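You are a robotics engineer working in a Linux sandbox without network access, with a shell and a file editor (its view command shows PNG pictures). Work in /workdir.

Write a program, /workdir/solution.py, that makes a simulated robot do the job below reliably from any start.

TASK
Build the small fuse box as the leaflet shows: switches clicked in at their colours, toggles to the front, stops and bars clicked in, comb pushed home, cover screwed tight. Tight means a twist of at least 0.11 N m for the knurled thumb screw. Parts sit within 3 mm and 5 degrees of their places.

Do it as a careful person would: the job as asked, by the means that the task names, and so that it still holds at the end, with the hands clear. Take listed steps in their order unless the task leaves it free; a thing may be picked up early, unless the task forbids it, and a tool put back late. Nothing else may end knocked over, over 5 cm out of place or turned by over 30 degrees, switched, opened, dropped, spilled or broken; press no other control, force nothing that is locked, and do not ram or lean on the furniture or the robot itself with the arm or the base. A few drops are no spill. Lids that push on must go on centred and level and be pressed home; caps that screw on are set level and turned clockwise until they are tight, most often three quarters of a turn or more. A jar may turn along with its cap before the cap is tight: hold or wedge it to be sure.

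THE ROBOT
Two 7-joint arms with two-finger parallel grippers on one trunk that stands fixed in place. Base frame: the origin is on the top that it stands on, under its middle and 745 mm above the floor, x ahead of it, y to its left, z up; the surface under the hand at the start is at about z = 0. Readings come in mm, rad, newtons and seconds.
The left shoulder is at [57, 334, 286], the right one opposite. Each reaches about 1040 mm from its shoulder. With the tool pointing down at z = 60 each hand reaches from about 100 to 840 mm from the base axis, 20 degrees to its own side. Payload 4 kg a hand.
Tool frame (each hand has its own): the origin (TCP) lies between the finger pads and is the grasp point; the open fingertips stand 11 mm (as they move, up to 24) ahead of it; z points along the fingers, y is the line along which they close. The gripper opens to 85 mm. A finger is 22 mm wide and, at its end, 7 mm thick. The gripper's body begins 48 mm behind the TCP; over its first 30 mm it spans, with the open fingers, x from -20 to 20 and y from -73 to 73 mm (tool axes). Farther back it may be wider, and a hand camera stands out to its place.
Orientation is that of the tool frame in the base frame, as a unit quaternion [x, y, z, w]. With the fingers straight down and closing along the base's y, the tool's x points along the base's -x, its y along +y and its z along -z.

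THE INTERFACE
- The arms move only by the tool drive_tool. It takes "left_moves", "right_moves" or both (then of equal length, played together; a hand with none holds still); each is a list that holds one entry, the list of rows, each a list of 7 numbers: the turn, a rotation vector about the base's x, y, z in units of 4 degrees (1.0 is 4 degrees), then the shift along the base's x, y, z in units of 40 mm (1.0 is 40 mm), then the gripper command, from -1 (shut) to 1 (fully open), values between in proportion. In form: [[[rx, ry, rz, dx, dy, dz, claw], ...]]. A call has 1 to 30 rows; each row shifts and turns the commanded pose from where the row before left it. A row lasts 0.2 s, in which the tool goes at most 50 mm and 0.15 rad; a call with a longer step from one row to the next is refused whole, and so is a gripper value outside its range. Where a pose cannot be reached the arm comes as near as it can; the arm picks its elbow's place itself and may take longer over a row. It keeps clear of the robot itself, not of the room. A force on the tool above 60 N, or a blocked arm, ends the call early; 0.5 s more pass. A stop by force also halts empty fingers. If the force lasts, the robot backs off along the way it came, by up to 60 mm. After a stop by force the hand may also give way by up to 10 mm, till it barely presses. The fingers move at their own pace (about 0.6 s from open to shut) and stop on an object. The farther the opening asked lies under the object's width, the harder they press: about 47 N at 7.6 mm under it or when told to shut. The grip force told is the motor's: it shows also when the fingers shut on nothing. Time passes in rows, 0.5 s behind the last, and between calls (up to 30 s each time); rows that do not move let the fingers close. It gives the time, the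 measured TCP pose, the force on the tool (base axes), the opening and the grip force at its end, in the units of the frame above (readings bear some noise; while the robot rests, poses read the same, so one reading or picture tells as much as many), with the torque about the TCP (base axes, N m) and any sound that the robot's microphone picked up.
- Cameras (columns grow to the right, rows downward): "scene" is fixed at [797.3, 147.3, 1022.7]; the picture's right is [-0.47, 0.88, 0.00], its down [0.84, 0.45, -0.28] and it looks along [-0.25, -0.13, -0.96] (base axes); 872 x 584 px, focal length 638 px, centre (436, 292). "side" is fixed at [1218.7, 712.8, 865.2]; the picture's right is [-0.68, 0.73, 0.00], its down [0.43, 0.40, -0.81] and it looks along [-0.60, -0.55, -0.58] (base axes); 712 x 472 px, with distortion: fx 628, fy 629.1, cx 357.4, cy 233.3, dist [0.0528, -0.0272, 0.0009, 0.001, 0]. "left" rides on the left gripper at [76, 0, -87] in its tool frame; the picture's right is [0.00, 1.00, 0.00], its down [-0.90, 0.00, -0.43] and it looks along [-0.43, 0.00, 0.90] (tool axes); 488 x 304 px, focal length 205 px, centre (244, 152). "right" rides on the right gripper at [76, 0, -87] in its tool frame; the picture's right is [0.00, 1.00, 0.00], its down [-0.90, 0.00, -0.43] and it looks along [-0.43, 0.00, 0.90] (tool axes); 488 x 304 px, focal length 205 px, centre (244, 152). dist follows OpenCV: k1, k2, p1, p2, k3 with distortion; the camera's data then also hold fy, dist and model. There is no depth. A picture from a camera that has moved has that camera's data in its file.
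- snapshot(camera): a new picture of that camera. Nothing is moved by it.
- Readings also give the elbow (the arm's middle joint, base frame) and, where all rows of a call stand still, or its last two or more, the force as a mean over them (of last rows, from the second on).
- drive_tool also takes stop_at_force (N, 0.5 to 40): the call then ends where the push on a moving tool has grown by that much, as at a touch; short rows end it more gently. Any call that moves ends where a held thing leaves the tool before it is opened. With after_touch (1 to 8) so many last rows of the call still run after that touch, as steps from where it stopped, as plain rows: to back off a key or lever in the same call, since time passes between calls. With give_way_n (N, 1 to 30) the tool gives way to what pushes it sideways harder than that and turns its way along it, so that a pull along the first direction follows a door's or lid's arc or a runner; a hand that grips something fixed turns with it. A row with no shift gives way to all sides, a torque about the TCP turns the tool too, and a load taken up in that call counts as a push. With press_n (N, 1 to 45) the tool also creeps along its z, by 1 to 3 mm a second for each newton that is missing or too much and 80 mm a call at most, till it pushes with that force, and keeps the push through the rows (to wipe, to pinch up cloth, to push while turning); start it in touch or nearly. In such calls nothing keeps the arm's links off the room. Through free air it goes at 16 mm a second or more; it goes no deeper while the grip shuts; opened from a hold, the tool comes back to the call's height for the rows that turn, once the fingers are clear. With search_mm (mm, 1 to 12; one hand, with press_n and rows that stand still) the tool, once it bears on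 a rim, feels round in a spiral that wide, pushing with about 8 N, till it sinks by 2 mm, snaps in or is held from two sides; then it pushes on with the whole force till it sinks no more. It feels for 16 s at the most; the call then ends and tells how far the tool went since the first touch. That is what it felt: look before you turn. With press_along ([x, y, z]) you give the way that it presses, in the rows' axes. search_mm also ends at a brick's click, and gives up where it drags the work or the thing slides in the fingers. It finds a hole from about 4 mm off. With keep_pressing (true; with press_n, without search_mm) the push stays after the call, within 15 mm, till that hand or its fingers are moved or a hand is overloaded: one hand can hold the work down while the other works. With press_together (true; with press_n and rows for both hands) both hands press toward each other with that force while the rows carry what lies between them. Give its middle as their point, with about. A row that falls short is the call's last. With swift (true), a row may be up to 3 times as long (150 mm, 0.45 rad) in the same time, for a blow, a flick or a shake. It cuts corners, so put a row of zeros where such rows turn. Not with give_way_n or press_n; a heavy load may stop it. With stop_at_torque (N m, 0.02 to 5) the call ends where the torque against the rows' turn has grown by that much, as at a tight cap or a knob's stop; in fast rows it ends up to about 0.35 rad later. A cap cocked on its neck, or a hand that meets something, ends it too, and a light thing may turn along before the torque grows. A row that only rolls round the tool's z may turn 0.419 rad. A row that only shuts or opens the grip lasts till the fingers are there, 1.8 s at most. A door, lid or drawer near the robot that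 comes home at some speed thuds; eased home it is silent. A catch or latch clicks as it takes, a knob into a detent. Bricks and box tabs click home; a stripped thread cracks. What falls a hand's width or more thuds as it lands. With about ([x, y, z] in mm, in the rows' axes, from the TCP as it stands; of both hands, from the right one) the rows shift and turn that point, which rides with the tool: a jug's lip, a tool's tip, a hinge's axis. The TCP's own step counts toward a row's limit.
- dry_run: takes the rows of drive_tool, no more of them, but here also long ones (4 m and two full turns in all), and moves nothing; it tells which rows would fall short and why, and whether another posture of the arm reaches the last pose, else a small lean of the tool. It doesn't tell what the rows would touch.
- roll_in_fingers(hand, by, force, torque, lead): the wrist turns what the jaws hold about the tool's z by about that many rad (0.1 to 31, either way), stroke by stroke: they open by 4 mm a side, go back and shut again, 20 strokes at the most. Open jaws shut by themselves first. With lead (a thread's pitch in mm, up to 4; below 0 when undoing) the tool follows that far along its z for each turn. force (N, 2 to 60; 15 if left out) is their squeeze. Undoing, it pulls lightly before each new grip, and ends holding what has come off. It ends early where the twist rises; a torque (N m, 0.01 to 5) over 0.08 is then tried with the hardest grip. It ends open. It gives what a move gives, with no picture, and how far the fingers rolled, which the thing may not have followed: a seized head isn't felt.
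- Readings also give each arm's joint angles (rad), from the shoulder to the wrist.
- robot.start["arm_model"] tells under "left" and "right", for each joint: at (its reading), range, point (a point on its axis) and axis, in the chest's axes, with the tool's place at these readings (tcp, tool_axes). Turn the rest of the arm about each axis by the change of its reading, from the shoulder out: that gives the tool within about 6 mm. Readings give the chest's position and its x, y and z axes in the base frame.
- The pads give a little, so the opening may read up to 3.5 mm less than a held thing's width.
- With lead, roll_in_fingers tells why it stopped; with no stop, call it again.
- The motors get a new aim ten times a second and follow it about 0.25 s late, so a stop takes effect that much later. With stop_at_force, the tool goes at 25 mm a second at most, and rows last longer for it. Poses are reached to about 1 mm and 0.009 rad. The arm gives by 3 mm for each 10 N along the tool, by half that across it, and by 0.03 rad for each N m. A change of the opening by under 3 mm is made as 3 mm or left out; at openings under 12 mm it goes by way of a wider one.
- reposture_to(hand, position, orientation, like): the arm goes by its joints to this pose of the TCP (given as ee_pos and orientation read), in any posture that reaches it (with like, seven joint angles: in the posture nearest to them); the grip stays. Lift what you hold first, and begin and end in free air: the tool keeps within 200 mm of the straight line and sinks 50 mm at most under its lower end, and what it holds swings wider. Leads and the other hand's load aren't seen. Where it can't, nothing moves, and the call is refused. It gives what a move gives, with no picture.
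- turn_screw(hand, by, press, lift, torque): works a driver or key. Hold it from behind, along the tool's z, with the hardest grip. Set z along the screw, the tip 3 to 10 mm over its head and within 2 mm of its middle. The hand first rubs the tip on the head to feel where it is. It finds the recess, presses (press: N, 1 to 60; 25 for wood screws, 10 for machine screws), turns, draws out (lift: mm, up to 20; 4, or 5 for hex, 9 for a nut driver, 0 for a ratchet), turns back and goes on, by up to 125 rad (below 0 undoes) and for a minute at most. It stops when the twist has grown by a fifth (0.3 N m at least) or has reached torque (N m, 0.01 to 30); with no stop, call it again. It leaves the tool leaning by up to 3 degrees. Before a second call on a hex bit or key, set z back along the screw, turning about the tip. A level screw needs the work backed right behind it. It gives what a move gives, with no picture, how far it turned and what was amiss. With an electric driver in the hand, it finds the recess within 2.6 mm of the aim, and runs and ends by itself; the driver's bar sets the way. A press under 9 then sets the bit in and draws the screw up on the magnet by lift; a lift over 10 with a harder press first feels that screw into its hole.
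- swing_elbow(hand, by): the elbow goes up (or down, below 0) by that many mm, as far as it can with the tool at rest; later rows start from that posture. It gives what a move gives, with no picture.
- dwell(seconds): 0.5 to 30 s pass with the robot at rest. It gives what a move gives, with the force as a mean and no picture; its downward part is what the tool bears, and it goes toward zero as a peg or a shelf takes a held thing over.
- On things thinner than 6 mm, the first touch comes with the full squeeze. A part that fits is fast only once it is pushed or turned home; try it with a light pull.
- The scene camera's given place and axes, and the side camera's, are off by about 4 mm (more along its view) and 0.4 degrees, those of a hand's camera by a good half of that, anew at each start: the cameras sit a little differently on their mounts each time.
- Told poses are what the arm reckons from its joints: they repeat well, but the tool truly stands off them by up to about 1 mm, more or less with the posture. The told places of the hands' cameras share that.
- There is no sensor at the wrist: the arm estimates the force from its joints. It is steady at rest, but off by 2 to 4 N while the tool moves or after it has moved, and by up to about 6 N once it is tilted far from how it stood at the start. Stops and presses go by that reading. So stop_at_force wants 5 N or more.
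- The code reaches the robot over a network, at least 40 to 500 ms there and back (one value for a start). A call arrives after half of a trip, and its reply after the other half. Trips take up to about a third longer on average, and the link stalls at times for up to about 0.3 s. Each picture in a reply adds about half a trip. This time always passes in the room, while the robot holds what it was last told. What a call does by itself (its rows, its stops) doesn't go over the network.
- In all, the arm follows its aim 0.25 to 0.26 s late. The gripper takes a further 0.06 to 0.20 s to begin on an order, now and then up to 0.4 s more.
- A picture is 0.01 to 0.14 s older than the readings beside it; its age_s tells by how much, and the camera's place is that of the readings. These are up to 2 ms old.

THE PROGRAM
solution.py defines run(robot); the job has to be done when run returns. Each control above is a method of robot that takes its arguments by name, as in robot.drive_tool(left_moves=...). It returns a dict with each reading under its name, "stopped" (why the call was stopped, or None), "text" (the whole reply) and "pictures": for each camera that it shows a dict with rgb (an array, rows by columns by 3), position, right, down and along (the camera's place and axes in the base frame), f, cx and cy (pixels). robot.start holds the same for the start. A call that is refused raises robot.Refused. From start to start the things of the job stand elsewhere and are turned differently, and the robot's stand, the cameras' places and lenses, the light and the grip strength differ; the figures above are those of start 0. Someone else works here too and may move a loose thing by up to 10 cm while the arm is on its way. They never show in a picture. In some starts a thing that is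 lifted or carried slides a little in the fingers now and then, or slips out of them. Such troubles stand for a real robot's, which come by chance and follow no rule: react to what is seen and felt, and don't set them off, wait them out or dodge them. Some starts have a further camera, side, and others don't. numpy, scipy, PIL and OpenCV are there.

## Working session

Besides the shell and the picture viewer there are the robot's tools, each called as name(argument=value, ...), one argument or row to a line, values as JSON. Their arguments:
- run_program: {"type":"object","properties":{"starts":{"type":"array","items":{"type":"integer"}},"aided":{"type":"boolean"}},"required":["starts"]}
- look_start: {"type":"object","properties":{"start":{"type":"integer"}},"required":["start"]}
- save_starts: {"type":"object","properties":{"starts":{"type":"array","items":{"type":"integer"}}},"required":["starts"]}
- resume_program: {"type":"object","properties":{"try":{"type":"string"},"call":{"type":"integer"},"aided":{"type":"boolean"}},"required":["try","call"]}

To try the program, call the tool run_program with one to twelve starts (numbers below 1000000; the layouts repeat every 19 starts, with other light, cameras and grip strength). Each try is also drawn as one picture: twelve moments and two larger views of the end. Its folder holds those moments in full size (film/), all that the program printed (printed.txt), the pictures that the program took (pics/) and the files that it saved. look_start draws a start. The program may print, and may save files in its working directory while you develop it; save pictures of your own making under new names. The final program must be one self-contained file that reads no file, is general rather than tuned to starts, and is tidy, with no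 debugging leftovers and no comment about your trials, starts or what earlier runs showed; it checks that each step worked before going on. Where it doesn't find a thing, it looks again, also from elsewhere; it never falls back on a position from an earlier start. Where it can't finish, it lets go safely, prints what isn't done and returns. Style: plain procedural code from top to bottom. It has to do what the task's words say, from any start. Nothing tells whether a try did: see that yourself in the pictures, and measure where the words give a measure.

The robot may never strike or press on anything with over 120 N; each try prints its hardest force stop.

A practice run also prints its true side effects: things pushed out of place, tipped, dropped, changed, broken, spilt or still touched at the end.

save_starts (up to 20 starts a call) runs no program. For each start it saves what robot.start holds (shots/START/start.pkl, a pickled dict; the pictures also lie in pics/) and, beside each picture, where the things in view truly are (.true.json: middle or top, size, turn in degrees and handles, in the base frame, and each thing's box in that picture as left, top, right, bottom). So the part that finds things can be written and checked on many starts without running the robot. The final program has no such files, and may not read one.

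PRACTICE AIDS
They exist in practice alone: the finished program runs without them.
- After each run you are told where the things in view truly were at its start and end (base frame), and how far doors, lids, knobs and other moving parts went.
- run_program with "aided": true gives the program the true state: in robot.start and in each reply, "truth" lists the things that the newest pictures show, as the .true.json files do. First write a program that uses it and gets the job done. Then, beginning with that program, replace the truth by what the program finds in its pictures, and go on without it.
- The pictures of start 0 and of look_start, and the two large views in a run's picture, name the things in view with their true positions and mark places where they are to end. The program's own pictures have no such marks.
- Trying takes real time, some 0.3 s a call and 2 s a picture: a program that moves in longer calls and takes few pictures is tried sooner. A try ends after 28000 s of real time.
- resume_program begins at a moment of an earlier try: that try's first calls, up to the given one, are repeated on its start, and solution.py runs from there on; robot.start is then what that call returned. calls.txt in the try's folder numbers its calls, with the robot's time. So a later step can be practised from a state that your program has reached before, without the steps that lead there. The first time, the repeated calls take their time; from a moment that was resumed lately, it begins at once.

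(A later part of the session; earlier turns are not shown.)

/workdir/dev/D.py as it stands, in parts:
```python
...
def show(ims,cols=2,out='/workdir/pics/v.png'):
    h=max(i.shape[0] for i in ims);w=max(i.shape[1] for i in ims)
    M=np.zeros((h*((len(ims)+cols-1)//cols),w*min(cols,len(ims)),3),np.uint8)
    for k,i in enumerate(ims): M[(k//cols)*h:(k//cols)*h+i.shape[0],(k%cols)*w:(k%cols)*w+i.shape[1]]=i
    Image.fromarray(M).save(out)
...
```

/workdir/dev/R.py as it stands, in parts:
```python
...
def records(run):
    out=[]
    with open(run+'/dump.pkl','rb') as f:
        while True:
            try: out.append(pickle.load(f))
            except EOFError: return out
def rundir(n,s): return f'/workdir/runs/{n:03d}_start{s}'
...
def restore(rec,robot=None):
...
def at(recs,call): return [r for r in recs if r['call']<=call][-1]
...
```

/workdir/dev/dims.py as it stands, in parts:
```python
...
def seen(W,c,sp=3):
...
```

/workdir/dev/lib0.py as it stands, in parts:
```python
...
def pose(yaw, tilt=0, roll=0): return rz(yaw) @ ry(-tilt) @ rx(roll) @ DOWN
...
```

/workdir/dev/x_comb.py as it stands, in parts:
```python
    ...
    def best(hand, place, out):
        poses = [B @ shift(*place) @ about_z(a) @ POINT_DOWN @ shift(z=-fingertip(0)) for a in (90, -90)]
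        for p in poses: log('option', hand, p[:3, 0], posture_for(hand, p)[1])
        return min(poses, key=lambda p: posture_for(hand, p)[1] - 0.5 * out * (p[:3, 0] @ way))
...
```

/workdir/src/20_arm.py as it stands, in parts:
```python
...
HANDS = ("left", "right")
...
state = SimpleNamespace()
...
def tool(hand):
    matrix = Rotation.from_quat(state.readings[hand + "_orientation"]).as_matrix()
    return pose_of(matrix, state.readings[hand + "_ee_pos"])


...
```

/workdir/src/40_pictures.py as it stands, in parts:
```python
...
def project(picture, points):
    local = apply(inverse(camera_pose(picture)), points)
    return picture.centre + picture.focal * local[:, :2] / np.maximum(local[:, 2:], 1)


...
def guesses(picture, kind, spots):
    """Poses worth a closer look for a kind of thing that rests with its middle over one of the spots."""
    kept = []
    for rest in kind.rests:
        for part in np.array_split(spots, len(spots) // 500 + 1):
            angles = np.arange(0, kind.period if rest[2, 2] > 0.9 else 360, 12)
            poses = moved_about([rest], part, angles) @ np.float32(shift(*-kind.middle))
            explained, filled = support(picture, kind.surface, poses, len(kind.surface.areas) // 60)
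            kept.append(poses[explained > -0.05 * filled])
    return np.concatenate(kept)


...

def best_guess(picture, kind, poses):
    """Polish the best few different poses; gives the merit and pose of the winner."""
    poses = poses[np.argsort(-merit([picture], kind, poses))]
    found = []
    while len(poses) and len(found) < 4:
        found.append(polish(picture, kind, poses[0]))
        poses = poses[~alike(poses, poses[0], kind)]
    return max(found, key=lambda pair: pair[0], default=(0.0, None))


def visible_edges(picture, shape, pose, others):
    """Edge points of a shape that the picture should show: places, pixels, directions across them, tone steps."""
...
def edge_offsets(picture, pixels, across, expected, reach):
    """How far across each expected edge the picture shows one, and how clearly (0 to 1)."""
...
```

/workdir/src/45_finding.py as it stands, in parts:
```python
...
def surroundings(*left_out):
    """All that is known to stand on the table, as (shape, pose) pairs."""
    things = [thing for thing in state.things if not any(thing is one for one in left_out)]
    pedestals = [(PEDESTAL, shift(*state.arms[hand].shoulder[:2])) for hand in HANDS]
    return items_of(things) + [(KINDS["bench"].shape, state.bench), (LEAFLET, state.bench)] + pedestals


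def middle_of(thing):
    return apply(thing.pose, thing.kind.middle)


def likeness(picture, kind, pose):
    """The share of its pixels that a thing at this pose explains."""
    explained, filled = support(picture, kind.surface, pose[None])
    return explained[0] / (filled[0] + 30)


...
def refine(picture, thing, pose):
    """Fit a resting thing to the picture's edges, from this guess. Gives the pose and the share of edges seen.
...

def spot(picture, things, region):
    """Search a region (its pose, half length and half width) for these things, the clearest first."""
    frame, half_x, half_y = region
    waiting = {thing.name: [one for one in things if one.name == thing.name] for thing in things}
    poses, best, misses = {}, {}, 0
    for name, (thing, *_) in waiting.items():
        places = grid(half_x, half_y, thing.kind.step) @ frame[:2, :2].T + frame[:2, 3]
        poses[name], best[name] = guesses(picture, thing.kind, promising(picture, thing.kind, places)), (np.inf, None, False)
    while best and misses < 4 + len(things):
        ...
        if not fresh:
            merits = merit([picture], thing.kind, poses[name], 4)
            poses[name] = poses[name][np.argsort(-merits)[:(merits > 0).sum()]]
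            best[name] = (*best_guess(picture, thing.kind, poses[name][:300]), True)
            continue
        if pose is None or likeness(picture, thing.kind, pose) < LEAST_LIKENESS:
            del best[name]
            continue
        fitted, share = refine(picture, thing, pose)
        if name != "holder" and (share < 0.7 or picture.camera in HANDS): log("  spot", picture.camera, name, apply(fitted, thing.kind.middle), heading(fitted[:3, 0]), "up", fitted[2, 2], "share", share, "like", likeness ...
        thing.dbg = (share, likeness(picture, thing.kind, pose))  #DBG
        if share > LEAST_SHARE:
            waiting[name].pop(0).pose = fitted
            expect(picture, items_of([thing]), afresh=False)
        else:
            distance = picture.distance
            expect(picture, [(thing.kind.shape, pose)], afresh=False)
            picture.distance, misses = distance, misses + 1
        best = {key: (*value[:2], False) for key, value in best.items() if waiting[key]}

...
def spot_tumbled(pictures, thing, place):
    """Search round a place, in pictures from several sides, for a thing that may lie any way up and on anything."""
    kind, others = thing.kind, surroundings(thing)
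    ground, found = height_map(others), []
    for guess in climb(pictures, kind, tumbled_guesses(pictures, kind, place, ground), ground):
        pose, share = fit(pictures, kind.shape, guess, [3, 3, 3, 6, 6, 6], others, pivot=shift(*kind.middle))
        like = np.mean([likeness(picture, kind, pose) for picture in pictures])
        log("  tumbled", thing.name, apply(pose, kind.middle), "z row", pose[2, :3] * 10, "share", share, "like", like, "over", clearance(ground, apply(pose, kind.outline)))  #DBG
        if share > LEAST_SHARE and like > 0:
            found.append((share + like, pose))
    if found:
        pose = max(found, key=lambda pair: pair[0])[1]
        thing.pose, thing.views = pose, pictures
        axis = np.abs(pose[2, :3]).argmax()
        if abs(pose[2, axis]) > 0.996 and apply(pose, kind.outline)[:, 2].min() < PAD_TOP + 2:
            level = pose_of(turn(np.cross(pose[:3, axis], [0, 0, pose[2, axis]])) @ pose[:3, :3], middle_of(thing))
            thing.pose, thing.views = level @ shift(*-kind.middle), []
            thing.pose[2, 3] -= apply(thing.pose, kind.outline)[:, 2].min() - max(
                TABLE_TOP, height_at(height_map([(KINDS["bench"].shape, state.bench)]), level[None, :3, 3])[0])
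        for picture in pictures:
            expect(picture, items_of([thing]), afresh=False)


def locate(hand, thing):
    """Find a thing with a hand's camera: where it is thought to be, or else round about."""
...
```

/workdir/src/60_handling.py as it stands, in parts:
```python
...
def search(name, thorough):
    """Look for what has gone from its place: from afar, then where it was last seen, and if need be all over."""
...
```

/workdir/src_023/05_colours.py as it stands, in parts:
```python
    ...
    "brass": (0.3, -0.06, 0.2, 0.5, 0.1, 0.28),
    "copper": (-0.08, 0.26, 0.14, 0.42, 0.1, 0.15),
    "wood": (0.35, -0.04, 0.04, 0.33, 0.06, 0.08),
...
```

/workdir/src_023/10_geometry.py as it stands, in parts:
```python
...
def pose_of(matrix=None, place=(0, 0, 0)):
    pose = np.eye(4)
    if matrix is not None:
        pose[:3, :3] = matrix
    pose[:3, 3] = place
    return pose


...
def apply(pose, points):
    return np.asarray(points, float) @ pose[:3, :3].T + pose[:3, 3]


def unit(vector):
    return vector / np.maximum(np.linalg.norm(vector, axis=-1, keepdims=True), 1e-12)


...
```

View /workdir/pics/v.png

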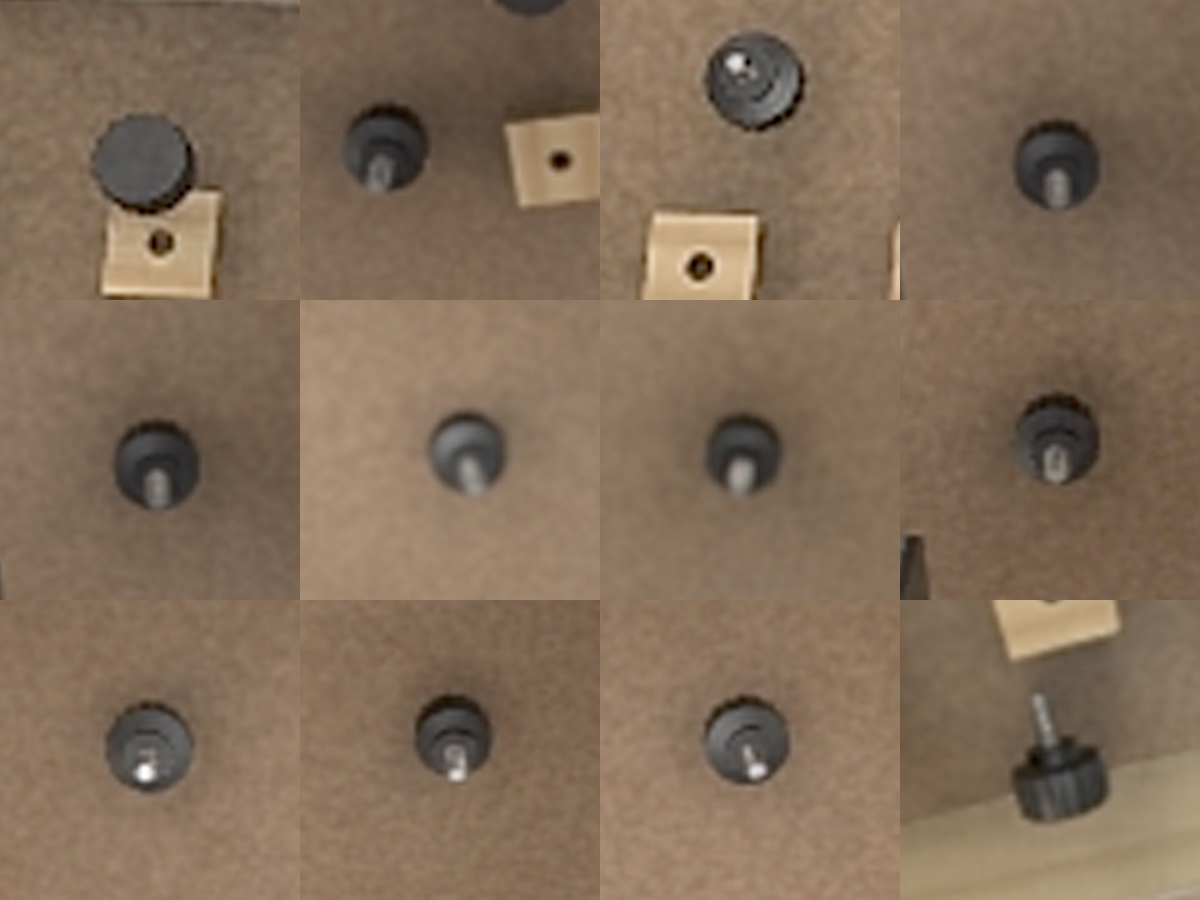

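```bash
cd /workdir && awk '/===== blue/{p=1} /===== green/{p=0} p' runs/024_start0/log.txt | cut -c1-170; echo; awk '/388 586/{p=1} /===== blue/{p=0} p' runs/024_start1/log.txt | cut -c1-170 | head -24; echo; grep -h "push" runs/024_start*/log.txt | awk '{print $(NF-2)}' | cut -d: -f2 | sort -n | tr '\n' ' '; echo;  grep -h " sits" runs/024_start*/log.txt | awk '{print $NF}' | sort -n | tr '\n' ' '; echo; grep -h " hold" runs/024_start*/log.txt | grep -v "w 2[12]" | awk '{print $7}' | sort -n | head -30| tr '\n' ' '; echo; grep -h " near" runs/024_start*/log.txt | grep -v "wide 38" | awk '{print $7}' | sort -n | head -30| tr '\n' ' '; echo; grep -h " spot [lr]" runs/024_start*/log.txt | grep -v "screw" | awk '{print $(NF-2)}' | sort -n | head -30| tr '\n' ' '
```

```text
[425 712] ===== blue bar cpu 55.35 MB 187
[425 712] plan left cost 0.94 grip 7.80 True tool [554.9,157.5,161.6] -89.74 lean 0.08
[428 719]   spot left blue bar [556.,156.2,19.8] 90.24 up 1.00 share 1.00 like 0.21
[428 719] plan left cost 0.45 grip 7.80 True tool [556.,156.2,161.6] -89.76 lean 0.08
[434 728]   near [-1.6,0.7,0.] 0.63 share 0.06 wide 23.80
[452 762] inspect [556.,156.2,19.8] ['blue bar'] 3
[452 762]   tumbled blue bar [712.1,188.5,27.1] z row [-4.7,-7.6,4.4] share 0.10 like 0.11 over -1.01
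[452 762]   tumbled blue bar [715.8,174.6,26.5] z row [-4.2,-7.8,4.6] share 0.13 like 0.10 over 0.10
[452 762]   tumbled blue bar [715.9,177.3,20.6] z row [3.,8.1,5.] share 0.13 like 0.08 over -2.03
[452 762]   tumbled blue bar [717.3,157.3,29.2] z row [-4.5,7.5,4.9] share 0.12 like 0.10 over 1.53
[452 762]   tumbled blue bar [711.,196.,25.9] z row [-3.2,8.1,5.] share 0.10 like 0.09 over 2.61
[452 762]   tumbled blue bar [719.3,155.6,24.8] z row [3.2,-8.5,4.1] share 0.13 like 0.09 over 2.06
[452 762] no plan 0
[457 770]   base [0.5,0.1,-0.] [0.1,-0.,0.] share 0.80
[457 770] survey: missing []
[457 770] plan right cost 1.30 grip 7.80 True tool [473.4,182.9,161.6] 83.71 lean 0.08
[460 778]   spot right blue bar [473.8,180.7,19.8] 83.68 up 1.00 share 0.96 like 0.24
[460 778] plan right cost 0.41 grip 7.80 True tool [473.8,180.7,161.6] 83.68 lean 0.08
[465 787]   near [-0.3,-0.1,-0.] 0.24 share 0.96 wide 23.80
[470 792]   gripped 8.00 F [-0.2,-0.1,-1.9] err [-0.,-0.1,0.8]
[472 796]   hold [-0.,0.,0.2] [0.,-0.,-0.] share 0.75 [74,61,59,57,65,50,33] w 8.00
[475 801]   hold [-0.1,0.1,0.1] [-0.,-0.,0.] share 0.82 [82,71,70,66,53,45,43] w 8.00
[475 801]   base [0.9,1.3,-0.1] [-0.2,-0.1,-0.2] share 0.83
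[480 810]   base [-0.4,0.3,0.2] [0.1,0.,-0.] share 0.76
[480 810]   lined up [0.3,-0.1,0.4] 0.13
[484 815]   down [0.4,0.2,1.4] [-3.7,-1.4,0.8]
[488 818]   * drive_tool None ['snap'] 
[488 818]   push -72.8:1 -72.5:6 -72.4:14 -72.2:21 -71.2:26 ['snap'] [-5.8,-3.,26.1]
[492 824]   base [-0.1,-0.2,-0.1] [-0.1,-0.,0.1] share 0.83
[492 824]   sits [0.,0.1,-0.] 0.26 share 0.90

[388 586]   base [-0.6,-0.7,-0.] [-0.,0.,-0.] share 0.85
[388 586]   sits [-0.2,0.,-0.] 0.10 share 0.79
[388 586] ===== end stop cpu 54.32 MB 215
[388 586] plan left cost 0.50 grip 48 True tool [455.5,315.4,162.5] 0.60 lean 0.08
[393 593]   spot left end stop [445.8,314.4,26.] -0.23 up 1.00 share 0.92 like 0.56
[393 593] plan left cost 0.01 grip 48 True tool [454.8,314.3,162.5] -0.23 lean 0.08
[399 601]   near [-0.3,-0.3,-0.] 0.22 share 0.82 wide 64
[404 606]   gripped 47.90 F [1.4,0.,1.2] err [-0.3,-0.4,-0.3]
[406 609]   hold [-0.1,0.1,-0.2] [-0.,-0.1,0.] share 1.00 [100,22,20,32,16,16,13] w 47.90
[407 609]   * reposture_to stopped (left hand): the held thing left the tool; the commanded pose is now the measured  ['thud'] 
[407 615] DROPPED end stop [432.5,39.7,159.7] kit [19.5,-109.9,148.7] ['thud']
[413 622]   base [0.3,0.1,-0.] [-0.,0.1,-0.] share 0.78
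[413 622] survey: missing ['holder', 'holder']
[413 622] plan left cost 2.40 grip 48 True tool [439.9,55.5,164.5] -122.39 lean 0.08
[418 631]   spot left end stop [434.,48.,28.] 57.90 up 1.00 share 0.91 like 0.38
[418 631] plan left cost 1.51 grip 48 True tool [438.8,55.6,164.5] -122.10 lean 0.08
[424 639]   near [-0.7,-0.2,-0.] 0.17 share 0.91 wide 54
[429 645]   gripped 47.90 F [1.3,-1.2,-0.1] err [-0.2,0.8,0.2]
[431 648]   hold [-0.,0.2,-0.2] [-0.,-0.1,0.] share 0.65 [65,37,16,16,33,12,15] w 47.90
[434 657]   swung? 0.67 0.77
[434 657]   hold [0.1,0.1,-0.1] [-0.,-1.8,0.] share 0.77 [47,26,32,17,14,25,15] w 47.90
[434 657]   base [-0.1,0.3,0.2] [0.,-0.1,-0.1] share 0.85
[438 665]   base [0.2,0.7,0.] [0.1,0.1,-0.1] share 0.72
[438 665]   lined up [-0.3,-0.4,-0.1] 0.17

2 6 8 8 8 10 10 13 15 15 15 15 16 16 16 16 16 17 17 17 17 17 17 18 18 18 18 19 19 20 20 20 21 21 21 22 22 22 22 23 23 24 24 24 24 24 24 24 25 25 25 25 26 26 26 26 26 27 28 28 29 30 30 30 32 32 33 36 36 40 41 42 
0.00 0.00 0.00 0.00 0.00 0.00 0.00 0.00 0.00 0.00 0.00 0.00 0.65 0.66 0.67 0.68 0.69 0.70 0.72 0.73 0.74 0.74 0.74 0.74 0.74 0.75 0.75 0.75 0.75 0.75 0.76 0.76 0.76 0.77 0.77 0.77 0.78 0.78 0.79 0.79 0.79 0.79 0.79 0.80 0.80 0.81 0.81 0.81 0.81 0.81 0.81 0.82 0.82 0.82 0.82 0.82 0.83 0.83 0.83 0.83 0.84 0.85 0.85 0.85 0.85 0.86 0.86 0.86 0.86 0.86 0.86 0.87 0.87 0.88 0.88 0.89 0.89 0.89 0.90 0.90 0.90 0.91 0.91 0.92 0.92 0.93 0.94 0.94 0.95 0.96 0.96 0.97 0.98 0.99 1.00 1.00 
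0.58 0.62 0.63 0.63 0.64 0.65 0.65 0.65 0.65 0.66 0.66 0.66 0.66 0.66 0.66 0.67 0.67 0.67 0.67 0.67 0.68 0.68 0.68 0.68 0.68 0.68 0.68 0.69 0.69 0.69 
0.05 0.06 0.64 0.67 0.72 0.73 0.74 0.76 0.76 0.77 0.77 0.79 0.80 0.82 0.82 0.84 0.85 0.87 0.88 0.88 0.89 0.89 0.89 0.89 0.89 0.89 0.90 0.90 0.91 0.91 
0.55 0.59 0.69 0.69 0.78 0.85 0.86 0.88 0.88 0.90 0.90 0.91 0.91 0.91 0.91 0.91 0.91 0.91 0.91 0.92 0.92 0.92 0.92 0.92 0.92 0.92 0.92 0.92 0.92 0.92 
```

```bash
cd /workdir && cp -r src src_024 && python - <<'EOF'
def sub(p,a,b,n=1):
    s=open(p).read();assert s.count(a)>=1,(p,a);open(p,'w').write(s.replace(a,b) if n==0 else s.replace(a,b,n))
sub('src/40_pictures.py','kind.period if rest[2, 2] > 0.9 else 360','kind.period if abs(rest[2, 2]) > 0.9 else 360')
sub('src/40_pictures.py','''def best_guess(picture, kind, poses):''','''def best_guess(picture, kind, poses, count=4):''')
sub('src/40_pictures.py','len(found) < 4:','len(found) < count:')
sub('src/45_finding.py','''def spot(picture, things, region):''','''def untwisted(kind, pose):
    """The pose of a round thing with its x axis level; that of any other thing as it is."""
    axis = pose[:3, 2]
    across = unit(np.cross(axis, [0, 0, 1] if abs(axis[2]) < 0.99 else [0, 1, 0]))
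    return pose_of(np.c_[across, np.cross(axis, across), axis], pose[:3, 3]) if kind.period < 90 else pose


def refine_each_rest(picture, thing, pose, poses):
    """Refine a guess and its rivals among the poses, which rest otherwise in the same place; gives the best."""
    kind, rivals = thing.kind, [pose]
    poses = poses[np.linalg.norm((poses - pose)[:, :2] @ np.r_[kind.middle, 1], axis=1) < 25]
    for rest in kind.rests if picture.camera in HANDS else ():
        if rest[2, :3] @ pose[2, :3] < 0.9:
            rivals.append(best_guess(picture, kind, poses[poses[:, 2, :3] @ rest[2, :3] > 0.9][:100], 2)[1])
    fits = [refine(picture, thing, rival) for rival in rivals if rival is not None]
    scores = [share + 0.5 * likeness(picture, kind, pose) for pose, share in fits]
    if len(fits) > 1: log("  rests", *[f"{pose[2, :3].round().astype(int)}:{share:.2f}/{score:.2f}" for (pose, share), score in zip(fits, scores)])  #DBG
    return fits[np.argmax(scores) if max(scores) > scores[0] + 0.05 else 0]


def spot(picture, things, region):''')
sub('src/45_finding.py','''        fitted, share = refine(picture, thing, pose)
        if name''','''        fitted, share = refine_each_rest(picture, thing, pose, poses[name])
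        if name''')
sub('src/45_finding.py','''        thing.dbg = (share, likeness(picture, thing.kind, pose))  #DBG
''','')
sub('src/45_finding.py','pose = max(found, key=lambda pair: pair[0])[1]\n','pose = untwisted(kind, max(found, key=lambda pair: pair[0])[1])\n')
EOF
cd dev && cat > t16.py <<'EOF'
# re-run locate on all 'spot' pictures of a run; print those where the rest changes, and all screws
from R import *
import re,sys
run=int(sys.argv[1]);out=[]
def log(*w): out.append(" ".join(f"{x:.2f}" if isinstance(x,(float,np.floating)) else str(np.round(x)) if isinstance(x,np.ndarray) else str(x) for x in w))
L.log=log
for s in map(int,sys.argv[2:]):
    lines=open(rundir(run,s)+'/log.txt').read().split('\n')
    recs=records(rundir(run,s));print('##',s);seen=set()
    for l in lines:
        m=re.match(r'\[(\d+) \d+\] +spot (left|right) ([a-z ]+) \[',l)
        if not m or m[1] in seen or 'switch' in m[3] and len(seen)%4: 
            if m: seen.add(m[1])
            continue
        seen.add(m[1]);c=int(m[1]);p=restore(at(recs,c));out.clear()
        t=min([t for t in state.things if t.name==m[3] and t.pose is not None],key=lambda t:np.linalg.norm((middle_of(t)-tool(p.camera)[:3,3])[:2]))
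        L.look=lambda h:p;t0=time.process_time()
        locate(p.camera,t)
        print(c,m[3],re.search(r'up (\S+)',l)[1],'->',t.pose[2,:3].round() if t.pose is not None else None,[o[7:] for o in out if 'rests' in o][:1],round(time.process_time()-t0,1))
EOF
(python t16.py 24 8 10 11 > /tmp/a.txt &  python t16.py 24 1 0 2 > /tmp/b.txt; wait); cat /tmp/a.txt /tmp/b.txt | sed 's/\.//3; s/  */ /g' | cut -c1-150
```

```text
## 8
39 red switch 1.00 -> [0. 0 1.] [' [0 0 1]:0.94/1.18 [-1 0 0]:0.29/0.42 [1 0 0]:0.30/0.43 [0 1 0]:0.17/0.26 [ 0 -1 0]:0.20/0.32'] 0.9
188 yellow switch 1.00 -> [-0. -0 1.] [' [0 0 1]:0.93/1.17 [-1 0 0]:0.21/0.28 [1 0 0]:0.20/0.27 [0 1 0]:0.21/0.30 [ 0 -1 0]:0.23/0.35'] 0.7
330 end stop 1.00 -> [ 0. -0 1.] [' [0 0 1]:0.94/1.21 [-1 0 0]:0.20/0.27 [0 1 0]:0.47/0.65 [ 0 0 -1]:0.77/1.04'] 0.5
379 end stop 1.00 -> [ 0. -0 1.] [' [0 0 1]:0.94/1.21 [-1 0 0]:0.23/0.30 [0 1 0]:0.49/0.66 [ 0 0 -1]:0.79/1.05'] 0.4
415 blue bar 1.00 -> [ 0. -0 1.] [' [0 0 1]:1.00/1.14 [0 1 0]:0.29/0.31 [ 0 0 -1]:0.80/0.82'] 0.4
452 green bar 1.00 -> [0. 0 1.] [' [0 0 1]:0.85/1.02 [0 1 0]:0.26/0.32 [ 0 0 -1]:0.83/0.91'] 0.3
493 comb 1.00 -> [-0. -0 1.] [' [0 0 1]:0.59/0.74 [0 1 0]:0.41/0.46 [ 0 0 -1]:0.60/0.66'] 0.5
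539 cover 1.00 -> [-0. 0 1.] [] 0.8
573 screw 1.00 -> [0. 0 1.] [' [0 0 1]:0.97/1.10 [0 1 0]:0.42/0.57 [ 0 0 -1]:0.46/0.48'] 0.3
639 screw 1.00 -> [-0. -0 1.] [' [0 0 1]:1.00/1.21 [0 1 0]:0.39/0.61 [ 0 0 -1]:0.30/0.53'] 0.3
## 10
31 red switch 1.00 -> [0. 0 1.] [' [0 0 1]:0.95/1.19 [-1 0 0]:0.31/0.42 [1 0 0]:0.36/0.48 [0 1 0]:0.29/0.40 [ 0 -1 0]:0.24/0.36'] 0.7
189 yellow switch 1.00 -> [ 0. -0 1.] [' [0 0 1]:0.92/1.17 [-1 0 0]:0.26/0.32 [1 0 0]:0.27/0.34 [0 1 0]:0.18/0.30 [ 0 -1 0]:0.24/0.36'] 0.7
335 end stop 1.00 -> [ 0. -0 1.] [' [0 0 1]:0.99/1.25 [-1 0 0]:0.14/0.17 [0 1 0]:0.34/0.53 [ 0 0 -1]:0.79/1.04'] 0.5
376 end stop 1.00 -> [ 0. -0 1.] [' [0 0 1]:0.99/1.25 [0 1 0]:0.90/1.15 [ 0 0 -1]:0.94/1.20'] 0.3
402 end stop 1.00 -> [0. 0 1.] [' [0 0 1]:0.97/1.26 [-1 0 0]:0.34/0.41 [0 1 0]:0.40/0.57 [ 0 0 -1]:0.80/1.08'] 0.4
438 blue bar 1.00 -> [-0. -0 1.] [' [0 0 1]:0.98/1.10 [0 1 0]:0.25/0.27'] 0.3
475 green bar 1.00 -> [-0. -0 1.] [' [0 0 1]:0.96/1.07 [0 1 0]:0.59/0.66 [ 0 0 -1]:0.53/0.56'] 0.4
501 green bar 1.00 -> [0. 0 1.] [' [0 0 1]:0.86/1.04 [0 1 0]:0.31/0.37 [ 0 0 -1]:0.89/0.97'] 0.3
539 comb 1.00 -> [-0. -0 1.] [' [0 0 1]:0.69/0.83 [0 1 0]:0.61/0.65 [ 0 0 -1]:0.62/0.69'] 0.5
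586 cover 1.00 -> [-0. 0 1.] [] 0.7
619 screw 1.00 -> [-0. -0 1.] [' [0 0 1]:1.00/1.20 [0 1 0]:0.38/0.57 [ 0 0 -1]:0.44/0.67'] 0.4
659 screw -0.00 -> [ 0. 1 -0.] [' [0 1 0]:0.82/0.93 [ 0 0 -1]:0.58/0.68'] 0.4
698 screw -0.00 -> [0. 1 0.] [' [0 1 0]:0.81/0.97 [0 0 1]:0.50/0.58 [ 0 0 -1]:0.52/0.63'] 0.4
702 screw -1.00 -> [ 0. 1 -0.] [' [0 1 0]:0.88/0.97 [0 0 1]:0.60/0.62 [ 0 0 -1]:0.69/0.78'] 0.4
## 11
30 red switch 1.00 -> [0. 0 1.] [' [0 0 1]:0.97/1.20 [-1 0 0]:0.34/0.45 [1 0 0]:0.29/0.40 [0 1 0]:0.18/0.28 [ 0 -1 0]:0.22/0.33'] 0.6
185 yellow switch 1.00 -> [0. 0 1.] [' [0 0 1]:0.95/1.19 [-1 0 0]:0.25/0.29 [1 0 0]:0.18/0.22 [0 1 0]:0.28/0.40 [ 0 -1 0]:0.24/0.36'] 0.8
336 end stop 1.00 -> [ 0. -0 1.] [' [0 0 1]:0.96/1.22 [-1 0 0]:0.19/0.24 [0 1 0]:0.48/0.65 [ 0 0 -1]:0.80/1.04'] 0.4
379 end stop 1.00 -> [-0. 0 1.] [' [0 0 1]:0.95/1.20 [-1 0 0]:0.14/0.16 [0 1 0]:0.34/0.50 [ 0 0 -1]:0.78/1.02'] 0.4
414 blue bar 1.00 -> [-0. -0 1.] [' [0 0 1]:1.00/1.12 [0 1 0]:0.37/0.37'] 0.3
452 green bar 1.00 -> [ 0. -0 1.] [' [0 0 1]:0.95/1.10 [0 1 0]:0.41/0.45 [ 0 0 -1]:0.86/0.91'] 0.4
492 comb 1.00 -> [-0. -0 1.] [' [0 0 1]:0.78/0.94 [0 1 0]:0.40/0.43 [ 0 0 -1]:0.58/0.64'] 0.5
536 cover 1.00 -> [ 0. -0 1.] [] 0.8
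559 cover 1.00 -> [-0. 0 1.] [] 0.6
593 screw -1.00 -> [-0. 0 1.] [' [0 0 1]:1.00/1.13 [0 1 0]:0.38/0.52 [ 0 0 -1]:0.26/0.41'] 0.4
596 screw -1.00 -> [0. 0 1.] [' [0 0 1]:0.90/1.02 [0 1 0]:0.34/0.49 [ 0 0 -1]:0.25/0.32'] 0.3
## 1
42 red switch 1.00 -> [0. 0 1.] [' [0 0 1]:0.93/1.15 [-1 0 0]:0.37/0.47 [1 0 0]:0.38/0.48 [0 1 0]:0.20/0.28 [ 0 -1 0]:0.28/0.40'] 0.6
202 yellow switch 1.00 -> [ 0. -0 1.] [' [0 0 1]:0.97/1.21 [-1 0 0]:0.22/0.19 [1 0 0]:0.18/0.17 [0 1 0]:0.19/0.30 [ 0 -1 0]:0.25/0.36'] 0.7
356 end stop 1.00 -> [ 0. -0 1.] [' [0 0 1]:0.88/1.15 [-1 0 0]:0.39/0.47 [0 1 0]:0.48/0.65 [ 0 0 -1]:0.73/1.00'] 0.5
393 end stop 1.00 -> [-0. 0 1.] [' [0 0 1]:0.92/1.20 [-1 0 0]:0.24/0.30 [0 1 0]:0.38/0.56 [ 0 0 -1]:0.81/1.08'] 0.4
418 end stop 1.00 -> [0. 0 1.] [' [0 0 1]:0.91/1.10 [-1 0 0]:0.57/0.64 [0 1 0]:0.54/0.68 [ 0 0 -1]:0.82/1.00'] 0.7
456 blue bar 1.00 -> [0. 0 1.] [' [0 0 1]:0.98/1.12 [0 1 0]:0.30/0.32'] 0.3
494 green bar -0.00 -> [-0. 1 -0.] [' [0 1 0]:0.99/1.21 [0 0 1]:0.49/0.55 [ 0 0 -1]:0.54/0.66'] 0.4
520 green bar 0.00 -> [0. 1 0.] [' [0 1 0]:0.96/1.16 [0 0 1]:0.27/0.33 [ 0 0 -1]:0.54/0.69'] 0.5
548 green bar 1.00 -> [-0. 0 1.] [' [0 0 1]:0.98/1.14 [0 1 0]:0.35/0.40 [ 0 0 -1]:0.85/0.90'] 0.4
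592 comb 1.00 -> [0. 0 1.] [' [0 0 1]:0.55/0.70 [0 1 0]:0.50/0.53 [ 0 0 -1]:0.61/0.67'] 0.5
638 cover 1.00 -> [ 0. -0 1.] [] 0.8
664 cover 1.00 -> [-0. -0 1.] [] 0.8
698 screw 1.00 -> [-0. 0 1.] [' [0 0 1]:1.00/1.15 [0 1 0]:0.49/0.65 [ 0 0 -1]:0.60/0.76'] 0.6
754 screw 0.00 -> [-0. 0 -1.] [' [0 1 0]:0.68/0.83 [0 0 1]:0.76/0.86 [ 0 0 -1]:0.89/1.03'] 0.3
## 0
38 red switch 1.00 -> [0. 0 1.] [' [0 0 1]:0.95/1.16 [-1 0 0]:0.36/0.46 [1 0 0]:0.38/0.47 [0 1 0]:0.27/0.36 [ 0 -1 0]:0.24/0.34'] 0.6
196 yellow switch 1.00 -> [0. 0 1.] [' [0 0 1]:0.96/1.18 [-1 0 0]:0.15/0.12 [0 1 0]:0.24/0.33 [ 0 -1 0]:0.17/0.27'] 0.5
343 end stop 1.00 -> [ 0. -0 1.] [' [0 0 1]:0.90/1.15 [-1 0 0]:0.21/0.26 [0 1 0]:0.48/0.65 [ 0 0 -1]:0.77/1.03'] 0.4
387 end stop 1.00 -> [0. 0 1.] [' [0 0 1]:0.94/1.20 [-1 0 0]:0.17/0.20 [0 1 0]:0.36/0.54 [ 0 0 -1]:0.77/1.04'] 0.5
428 blue bar 1.00 -> [-0. -0 1.] [' [0 0 1]:1.00/1.10 [0 1 0]:0.34/0.35'] 0.4
460 blue bar 1.00 -> [ 0. -0 1.] [' [0 0 1]:0.96/1.08 [0 1 0]:0.46/0.47'] 0.4
501 green bar 1.00 -> [-0. 0 1.] [' [0 0 1]:0.92/1.06 [0 1 0]:0.42/0.48 [ 0 0 -1]:0.94/0.98'] 0.4
543 comb 1.00 -> [0. 0 1.] [' [0 0 1]:0.69/0.81 [0 1 0]:0.45/0.47 [ 0 0 -1]:0.54/0.57'] 0.4
589 cover 1.00 -> [ 0. -0 1.] [] 0.7
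613 cover 1.00 -> [-0. -0 1.] [] 0.9
649 screw -1.00 -> [0. 0 1.] [' [0 0 1]:0.97/1.10 [0 1 0]:0.38/0.52 [ 0 0 -1]:0.24/0.37'] 0.3
654 screw -0.00 -> [0. 1 0.] [' [0 1 0]:0.83/0.97 [0 0 1]:0.50/0.59 [ 0 0 -1]:0.50/0.62'] 0.3
## 2
37 red switch 1.00 -> [0. 0 1.] [' [0 0 1]:0.92/1.14 [-1 0 0]:0.44/0.55 [1 0 0]:0.46/0.58 [0 1 0]:0.17/0.26 [ 0 -1 0]:0.18/0.30'] 0.6
172 orange switch 1.00 -> [0. 0 1.] [' [0 0 1]:0.94/1.19 [-1 0 0]:0.26/0.31 [1 0 0]:0.19/0.24 [0 1 0]:0.21/0.33 [ 0 -1 0]:0.18/0.30'] 1.0
317 purple switch 1.00 -> [0. 0 1.] [' [0 0 1]:0.92/1.16 [-1 0 0]:0.22/0.21 [1 0 0]:0.18/0.17 [0 1 0]:0.20/0.31 [ 0 -1 0]:0.21/0.33'] 0.6
392 end stop 1.00 -> [0. 0 1.] [' [0 0 1]:0.95/1.22 [-1 0 0]:0.18/0.24 [0 1 0]:0.49/0.68 [ 0 0 -1]:0.81/1.08'] 0.4
433 end stop 1.00 -> [0. 0 1.] [' [0 0 1]:0.88/1.13 [-1 0 0]:0.19/0.21 [0 1 0]:0.45/0.63 [ 0 0 -1]:0.77/1.03'] 0.4
470 blue bar 1.00 -> [-0. -0 1.] [' [0 0 1]:0.97/1.08 [0 1 0]:0.30/0.31'] 0.3
509 green bar 1.00 -> [-0. 0 1.] [' [0 0 1]:0.98/1.14 [0 1 0]:0.52/0.56 [ 0 0 -1]:0.90/0.95'] 0.4
543 comb 1.00 -> [-0. 0 1.] [' [0 0 1]:0.92/1.13 [0 1 0]:0.44/0.44 [ 0 0 -1]:0.72/0.80'] 0.5
565 comb 1.00 -> [-0. -0 1.] [' [0 0 1]:0.94/1.11 [0 1 0]:0.54/0.55 [ 0 0 -1]:0.79/0.88'] 0.5
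610 cover 1.00 -> [0. 0 1.] [] 0.6
637 cover 1.00 -> [0. 0 1.] [] 0.6
669 screw 1.00 -> [-0. 0 1.] [' [0 0 1]:0.93/1.08 [0 1 0]:0.40/0.55 [ 0 0 -1]:0.74/0.91'] 0.6
722 screw 0.00 -> [ 0. -0 -1.] [' [0 0 1]:0.70/0.81 [0 1 0]:0.58/0.74 [ 0 0 -1]:0.81/0.95'] 0.4
```

```bash
cd /workdir && sed -i 's/scores = \[share + 0.5 \* likeness(picture, kind, pose)/scores = [share + likeness(picture, kind, pose)/; s/max(scores) > scores\[0\] + 0.05/max(scores) > scores[0] + 0.07/' src/45_finding.py && cd dev && cat > t17.py <<'EOF'
from R import *
import sys
ims=[]
for run,s,c,name in eval(sys.argv[1]):
    p=restore(at(records(rundir(run,s)),c))
    t=min([t for t in state.things if t.name==name and t.pose is not None],key=lambda t:np.linalg.norm((middle_of(t)-tool(p.camera)[:3,3])[:2]))
    L.look=lambda h:p;locate(p.camera,t);pose=t.pose
    u,v=project(p,apply(pose,t.kind.middle)[None])[0].astype(int)
    S=4;im=cv2.resize(p.raw,None,fx=S,fy=S,interpolation=cv2.INTER_CUBIC);o=im.copy()
    pl,px,ac,ex=visible_edges(p,t.kind.shape,pose,surroundings(t));off,cl=edge_offsets(p,px,ac,ex,2)
    for q,f,k in zip(px,off,cl): cv2.circle(o,(int(q[0]*S),int(q[1]*S)),1,(0,255,0) if k>.15 and abs(f)<.9 else (255,255,0) if k>.15 else (255,0,0),-1)
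    for k in (im,o):
        k=np.pad(k,((400,400),(400,400),(0,0)))[v*S+400-100:v*S+400+100,u*S+400-320:u*S+400+320]
        ims.append((255*(k/255.)**0.7).astype(np.uint8))
show(ims,2)
EOF
python t17.py "[(24,8,493,'comb'),(24,1,592,'comb'),(24,2,543,'comb')]" | cut -c1-150; for s in 8 1 10 0; do awk '/===== comb/{p=1} p&&/near/{print;exit}' ../runs/024_start$s/log.txt; done
```

```text
  rests [0 0 1]:0.59/0.90 [0 1 0]:0.41/0.51 [ 0  0 -1]:0.60/0.73
  spot right comb [552.9,-294.8,15.9] 90.52 up 1.00 share 0.59 like 0.35
  rests [0 0 1]:0.55/0.85 [0 1 0]:0.50/0.55 [ 0  0 -1]:0.61/0.73
  spot right comb [554.9,-395.7,15.9] 90.51 up 1.00 share 0.55 like 0.32
  rests [0 0 1]:0.92/1.34 [0 1 0]:0.44/0.44 [ 0  0 -1]:0.72/0.89
  spot right comb [812.7,-169.3,16.] 135.38 up 1.00 share 0.92 like 0.43
[499 858]   near [0.5,-0.4,-0.1] 0.50 share 0.76 wide 27.80
[597 923]   near [0.1,-0.2,-0.1] 0.57 share 0.72 wide 27.80
[545 945]   near [-3.2,-3.2,-0.] 0.27 share 0.67 wide 27.80
[549 923]   near [0.5,-4.7,-0.1] 0.75 share 0.77 wide 27.80
```

View /workdir/pics/v.png

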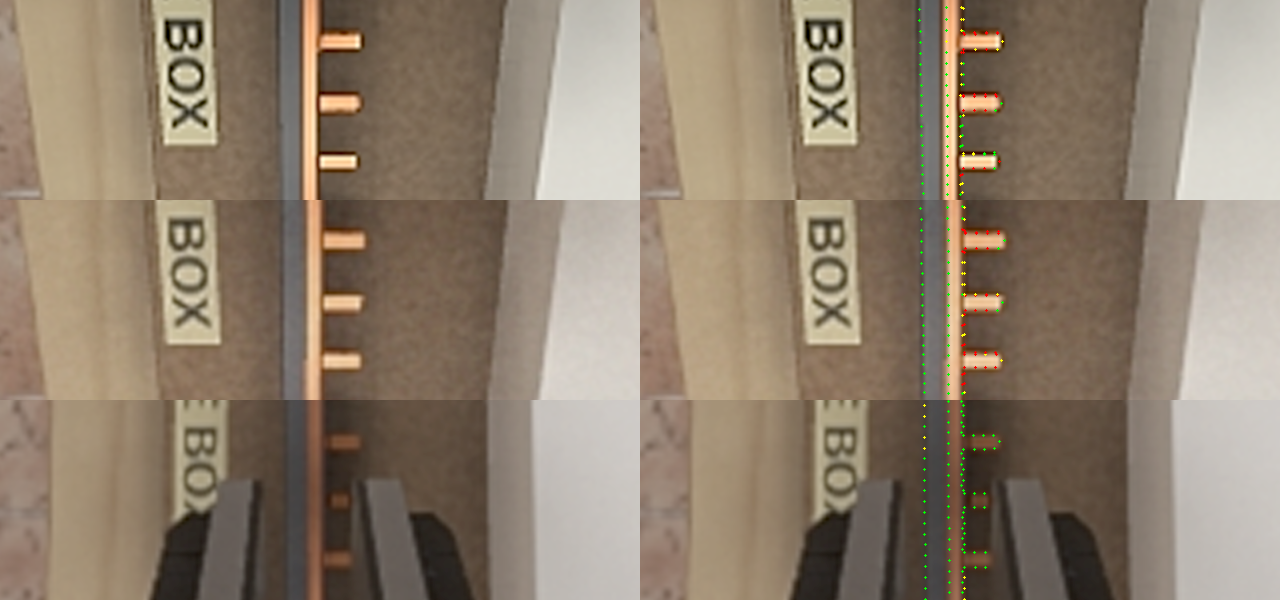

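```bash
cd /workdir && sed -i 's/"copper": (-0.08, 0.26, 0.14, 0.42, 0.1, 0.15)/"copper": (0.25, 0.22, 0.13, 0.5, 0.11, 0.15)/' src/05_colours.py && cd dev && python t17.py "[(24,8,493,'comb'),(24,1,592,'comb'),(24,2,543,'comb'),(24,2,565,'comb'),(24,10,539,'comb'),(24,0,543,'comb'),(24,11,492,'comb')]" | cut -c1-150; cat t9.py; cat t6.py; cat both.sh; cat V.py | head -60
```

```text
  rests [0 0 1]:0.86/1.27 [0 1 0]:0.48/0.57 [ 0  0 -1]:0.90/1.13
  spot right comb [553.6,-294.8,15.9] 90.36 up 1.00 share 0.86 like 0.41
  rests [0 0 1]:0.90/1.25 [0 1 0]:0.45/0.51 [ 0  0 -1]:0.85/1.07
  spot right comb [555.4,-395.7,15.9] 90.16 up 1.00 share 0.90 like 0.37
  rests [0 0 1]:0.95/1.36 [0 1 0]:0.55/0.62 [ 0  0 -1]:0.73/0.90
  spot right comb [812.8,-169.3,15.9] 135.23 up 1.00 share 0.95 like 0.42
  rests [0 0 1]:0.94/1.28 [0 1 0]:0.53/0.56 [ 0  0 -1]:0.81/0.99
  spot right comb [290.1,182.6,15.9] -179.49 up 1.00 share 0.94 like 0.35
  rests [0 0 1]:0.87/1.25 [0 1 0]:0.62/0.69 [ 0  0 -1]:0.85/1.07
  spot left comb [325.6,-317.4,15.9] 45.37 up 1.00 share 0.87 like 0.40
  rests [0 0 1]:0.86/1.20 [0 1 0]:0.49/0.54 [ 0  0 -1]:0.75/0.88
  spot right comb [555.1,-395.8,15.9] 90.00 up 1.00 share 0.86 like 0.36
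  rests [0 0 1]:0.84/1.22 [0 1 0]:0.44/0.47 [ 0  0 -1]:0.81/0.98
  spot right comb [555.2,-345.9,15.9] 90.04 up 1.00 share 0.84 like 0.38
from V import *
def log(*a): pass
import L; L.log=log
for d in DATA:
    s=num(d)
    if len(sys.argv)>1 and str(s) not in sys.argv: continue
    reset(s);W,B,T=truth(s);mk();state.held=None
    state.lens=state.cam_in_tool
    p=pic(sorted(glob.glob(d+f'/pics/*_scene.png'))[1])
    state.bench=find_bench(p);spot_missing(p)
    t=time.time();out=[]
    print(s,'views',[[round(heading(v[:3,0])) for v in views_of(h,apply(state.base.pose,[0,0,20]),3,290)] for h in HANDS],end=' ')
    for name,seat,*_ in STEPS:
        for leg in range(4):
            plans=[(*choose_grip(th,seat),th) for th in state.things if th.name==name and th.pose is not None]
            cost,hand,grip,th=min(plans,key=lambda p:p[0],default=(np.inf,0,0,0))
            if cost==np.inf: out.append(name+' INF');state.things=[x for x in state.things if x is not th];break
            lean=np.degrees(np.arccos(-(th.pose@grip.pose)[2,2]*.99999))
            state.held,th.grip,th.hold,p0,th.pose=th,grip,inverse(grip.pose),th.pose,None
            way=choose_seat(hand,seat)
            out.append(f'{name[:3]}:{hand[0]}{cost:.1f}'+(f'/{lean:.0f}' if lean>2 else ''))
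            if way is not None:
                state.held=None;state.base.kind=built_kind(state.base.kind.blocks+[(way@p,*r) for p,*r in th.kind.blocks]);state.things=[x for x in state.things if x is not th];break
            th.origin=p0;th.pose=choose_rest(hand,seat)[0];state.held=None;out[-1]+='>'
    print(' '.join(out),round(time.time()-t))
from V import *
ims=[]
for d in DATA:
    s=num(d)
    if len(sys.argv)>1 and str(s) not in sys.argv: continue
    reset(s);W,B,T=truth(s);mk();state.rej=[]
    p=pic(sorted(glob.glob(d+f'/pics/*_scene.png'))[1]);t=time.time()
    state.bench=find_bench(p);t1=time.time()
    spot_missing(p)
    print(s,np.round(gap_between(state.bench,B)),round(time.time()-t1),report(T,B),' '.join(f"{n[:5]} %.2f/%.2f"%min(t.dbg for t in state.things if t.name==n) for n in('base','cover','comb','end stop','screw','holder','blue bar','dark switch','yellow switch')),state.rej)
    ims.append(overlay(p,WW()+[('bench',state.bench)]))
show([i[100:1000] for i in ims[:2]],1)
(python $1 0 1 2 3 4 5 6 > /tmp/a.txt 2>&1 &  python $1 7 9 13 14 16 18 27 > /tmp/b.txt 2>&1; wait); cat /tmp/a.txt /tmp/b.txt
"""offline vision helpers on the data runs"""
from D import *
import time
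NAME={'fuse box base':'base','busbar comb':'comb','fuse box cover':'cover','main switch':'red switch','earth trip':'dark switch','orange breaker':'orange switch','yellow breaker':'yellow switch','purple breaker':'purple switch','rail end stop':'end stop','neutral bar':'blue bar','earth bar':'green bar','knurled thumb screw':'screw'}
DATA=sorted(glob.glob('/workdir/runs/02[12]_start*'),key=lambda d:int(d.split('start')[-1]))
def num(d): return int(d.split('start')[-1])
def reset(s=0):
    take_over(SimpleNamespace(start=pickle.load(open(f'/workdir/shots/{s}/start.pkl','rb'))))
    state.mount={c:np.eye(4) for c in ('scene','side','left','right')}; state.mat_tones={}
    st=state.robot.start;c=st['pictures']['left']
    state.cam_in_tool=inverse(tool('left'))@pose_of(Rotation.from_matrix(np.c_[c['right'],c['down'],c['along']]).as_matrix(),c['position'])
def pic(f,width=85):
    for h,sg in(('left',1),('right',-1)):
        state.readings[h+'_joint angles']=posture_for(h,shift(*state.arms[h].shoulder[:2])@about_z(sg*35)@shift(480,0,380)@about_z(sg*90)@POINT_DOWN)[0]
    c=loadpic(f);cam=f.replace('.png','').split('_')[-1]
    p=picture_of(c,cam);p.file=f;p.raw=c['rgb']
    if cam in HANDS: p.hand=[(shape_of(gripper_blocks(width,'mask')),p.told@inverse(state.cam_in_tool))]
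    return p
def truth(s):
    T=json.load(open(f'/workdir/shots/{s}/pics/000_scene.true.json'))['things']
    ms=[t for t in T if t['name']=='main switch'][0]
    M=shift(*ms['centre'][:2],0)@about_z(ms['yaw']-90)@shift(-467,-175)
    W=[(NAME[t['name']],shift(*t['centre'][:2],t['foot_top_z'][0])@about_z(t['yaw'])) for t in T if t['tilt']<3]
    W+=[('holder',M@shift(560,y,9)) for y in(-285,-230)]
    return W,M@shift(442.5,-66,5)@about_z(90)@shift(6.2,-7.9),T
def items(W): return [(KINDS[k].shape,p) for k,p in W]
def overlay(p,W,s=2,others=[]):
    im=cv2.resize(p.raw,None,fx=s,fy=s,interpolation=cv2.INTER_CUBIC)
    for i,(k,q) in enumerate(W):
        for u,v in visible_edges(p,KINDS[k].shape,q,items(W[:i]+W[i+1:])+others)[1]: im[int(v*s),int(u*s)]=(0,255,0);im[int(v*s),int(u*s)-1]=(255,0,255)
    return im
ALL=['base','cover','comb']+[c+' switch' for c,_ in SWITCH_ROW]+['end stop']*2+['blue bar','green bar']+['screw','holder']*2
def mk():
    state.things=[SimpleNamespace(name=n,kind=KINDS[n],pose=None,dbg=(0,0),last=None,views=[],failed=[],fast=False) for n in ALL];state.base=state.things[0]
def WW(): return [(t.name,t.pose) for t in state.things if t.pose is not None]
def report(T,B):
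    out=[]
    for t in state.things:
        if t.pose is None: out.append(t.name+' MISSING');continue
        m=middle_of(t)
        c=[(np.hypot(*(np.array(x['centre'][:2])-m[:2])),i) for i,x in enumerate(T) if NAME[x['name']]==t.name]
        if t.name in('holder',): continue
        e,i=min(c);x=T[i];tilt=np.degrees(np.arccos(np.clip(t.pose[2,2],-1,1)))
        per=180 if 'bar' in t.name or 'stop' in t.name else 360
        dy=(heading(t.pose[:3,0])-x['yaw']+per/2)%per-per/2 if t.name!='screw' and x['tilt']<5 else 0
        if t.name=='screw' and 20<e<100: continue
        if e>22 or abs(dy)>10 or abs(min(tilt,180-tilt)-x['tilt'])>20: out.append(f'{t.name} e={e:.0f} dy={dy:.0f} tilt={tilt:.0f}/{x["tilt"]} {np.round(t.dbg,2)}')
    return out[:4]
```

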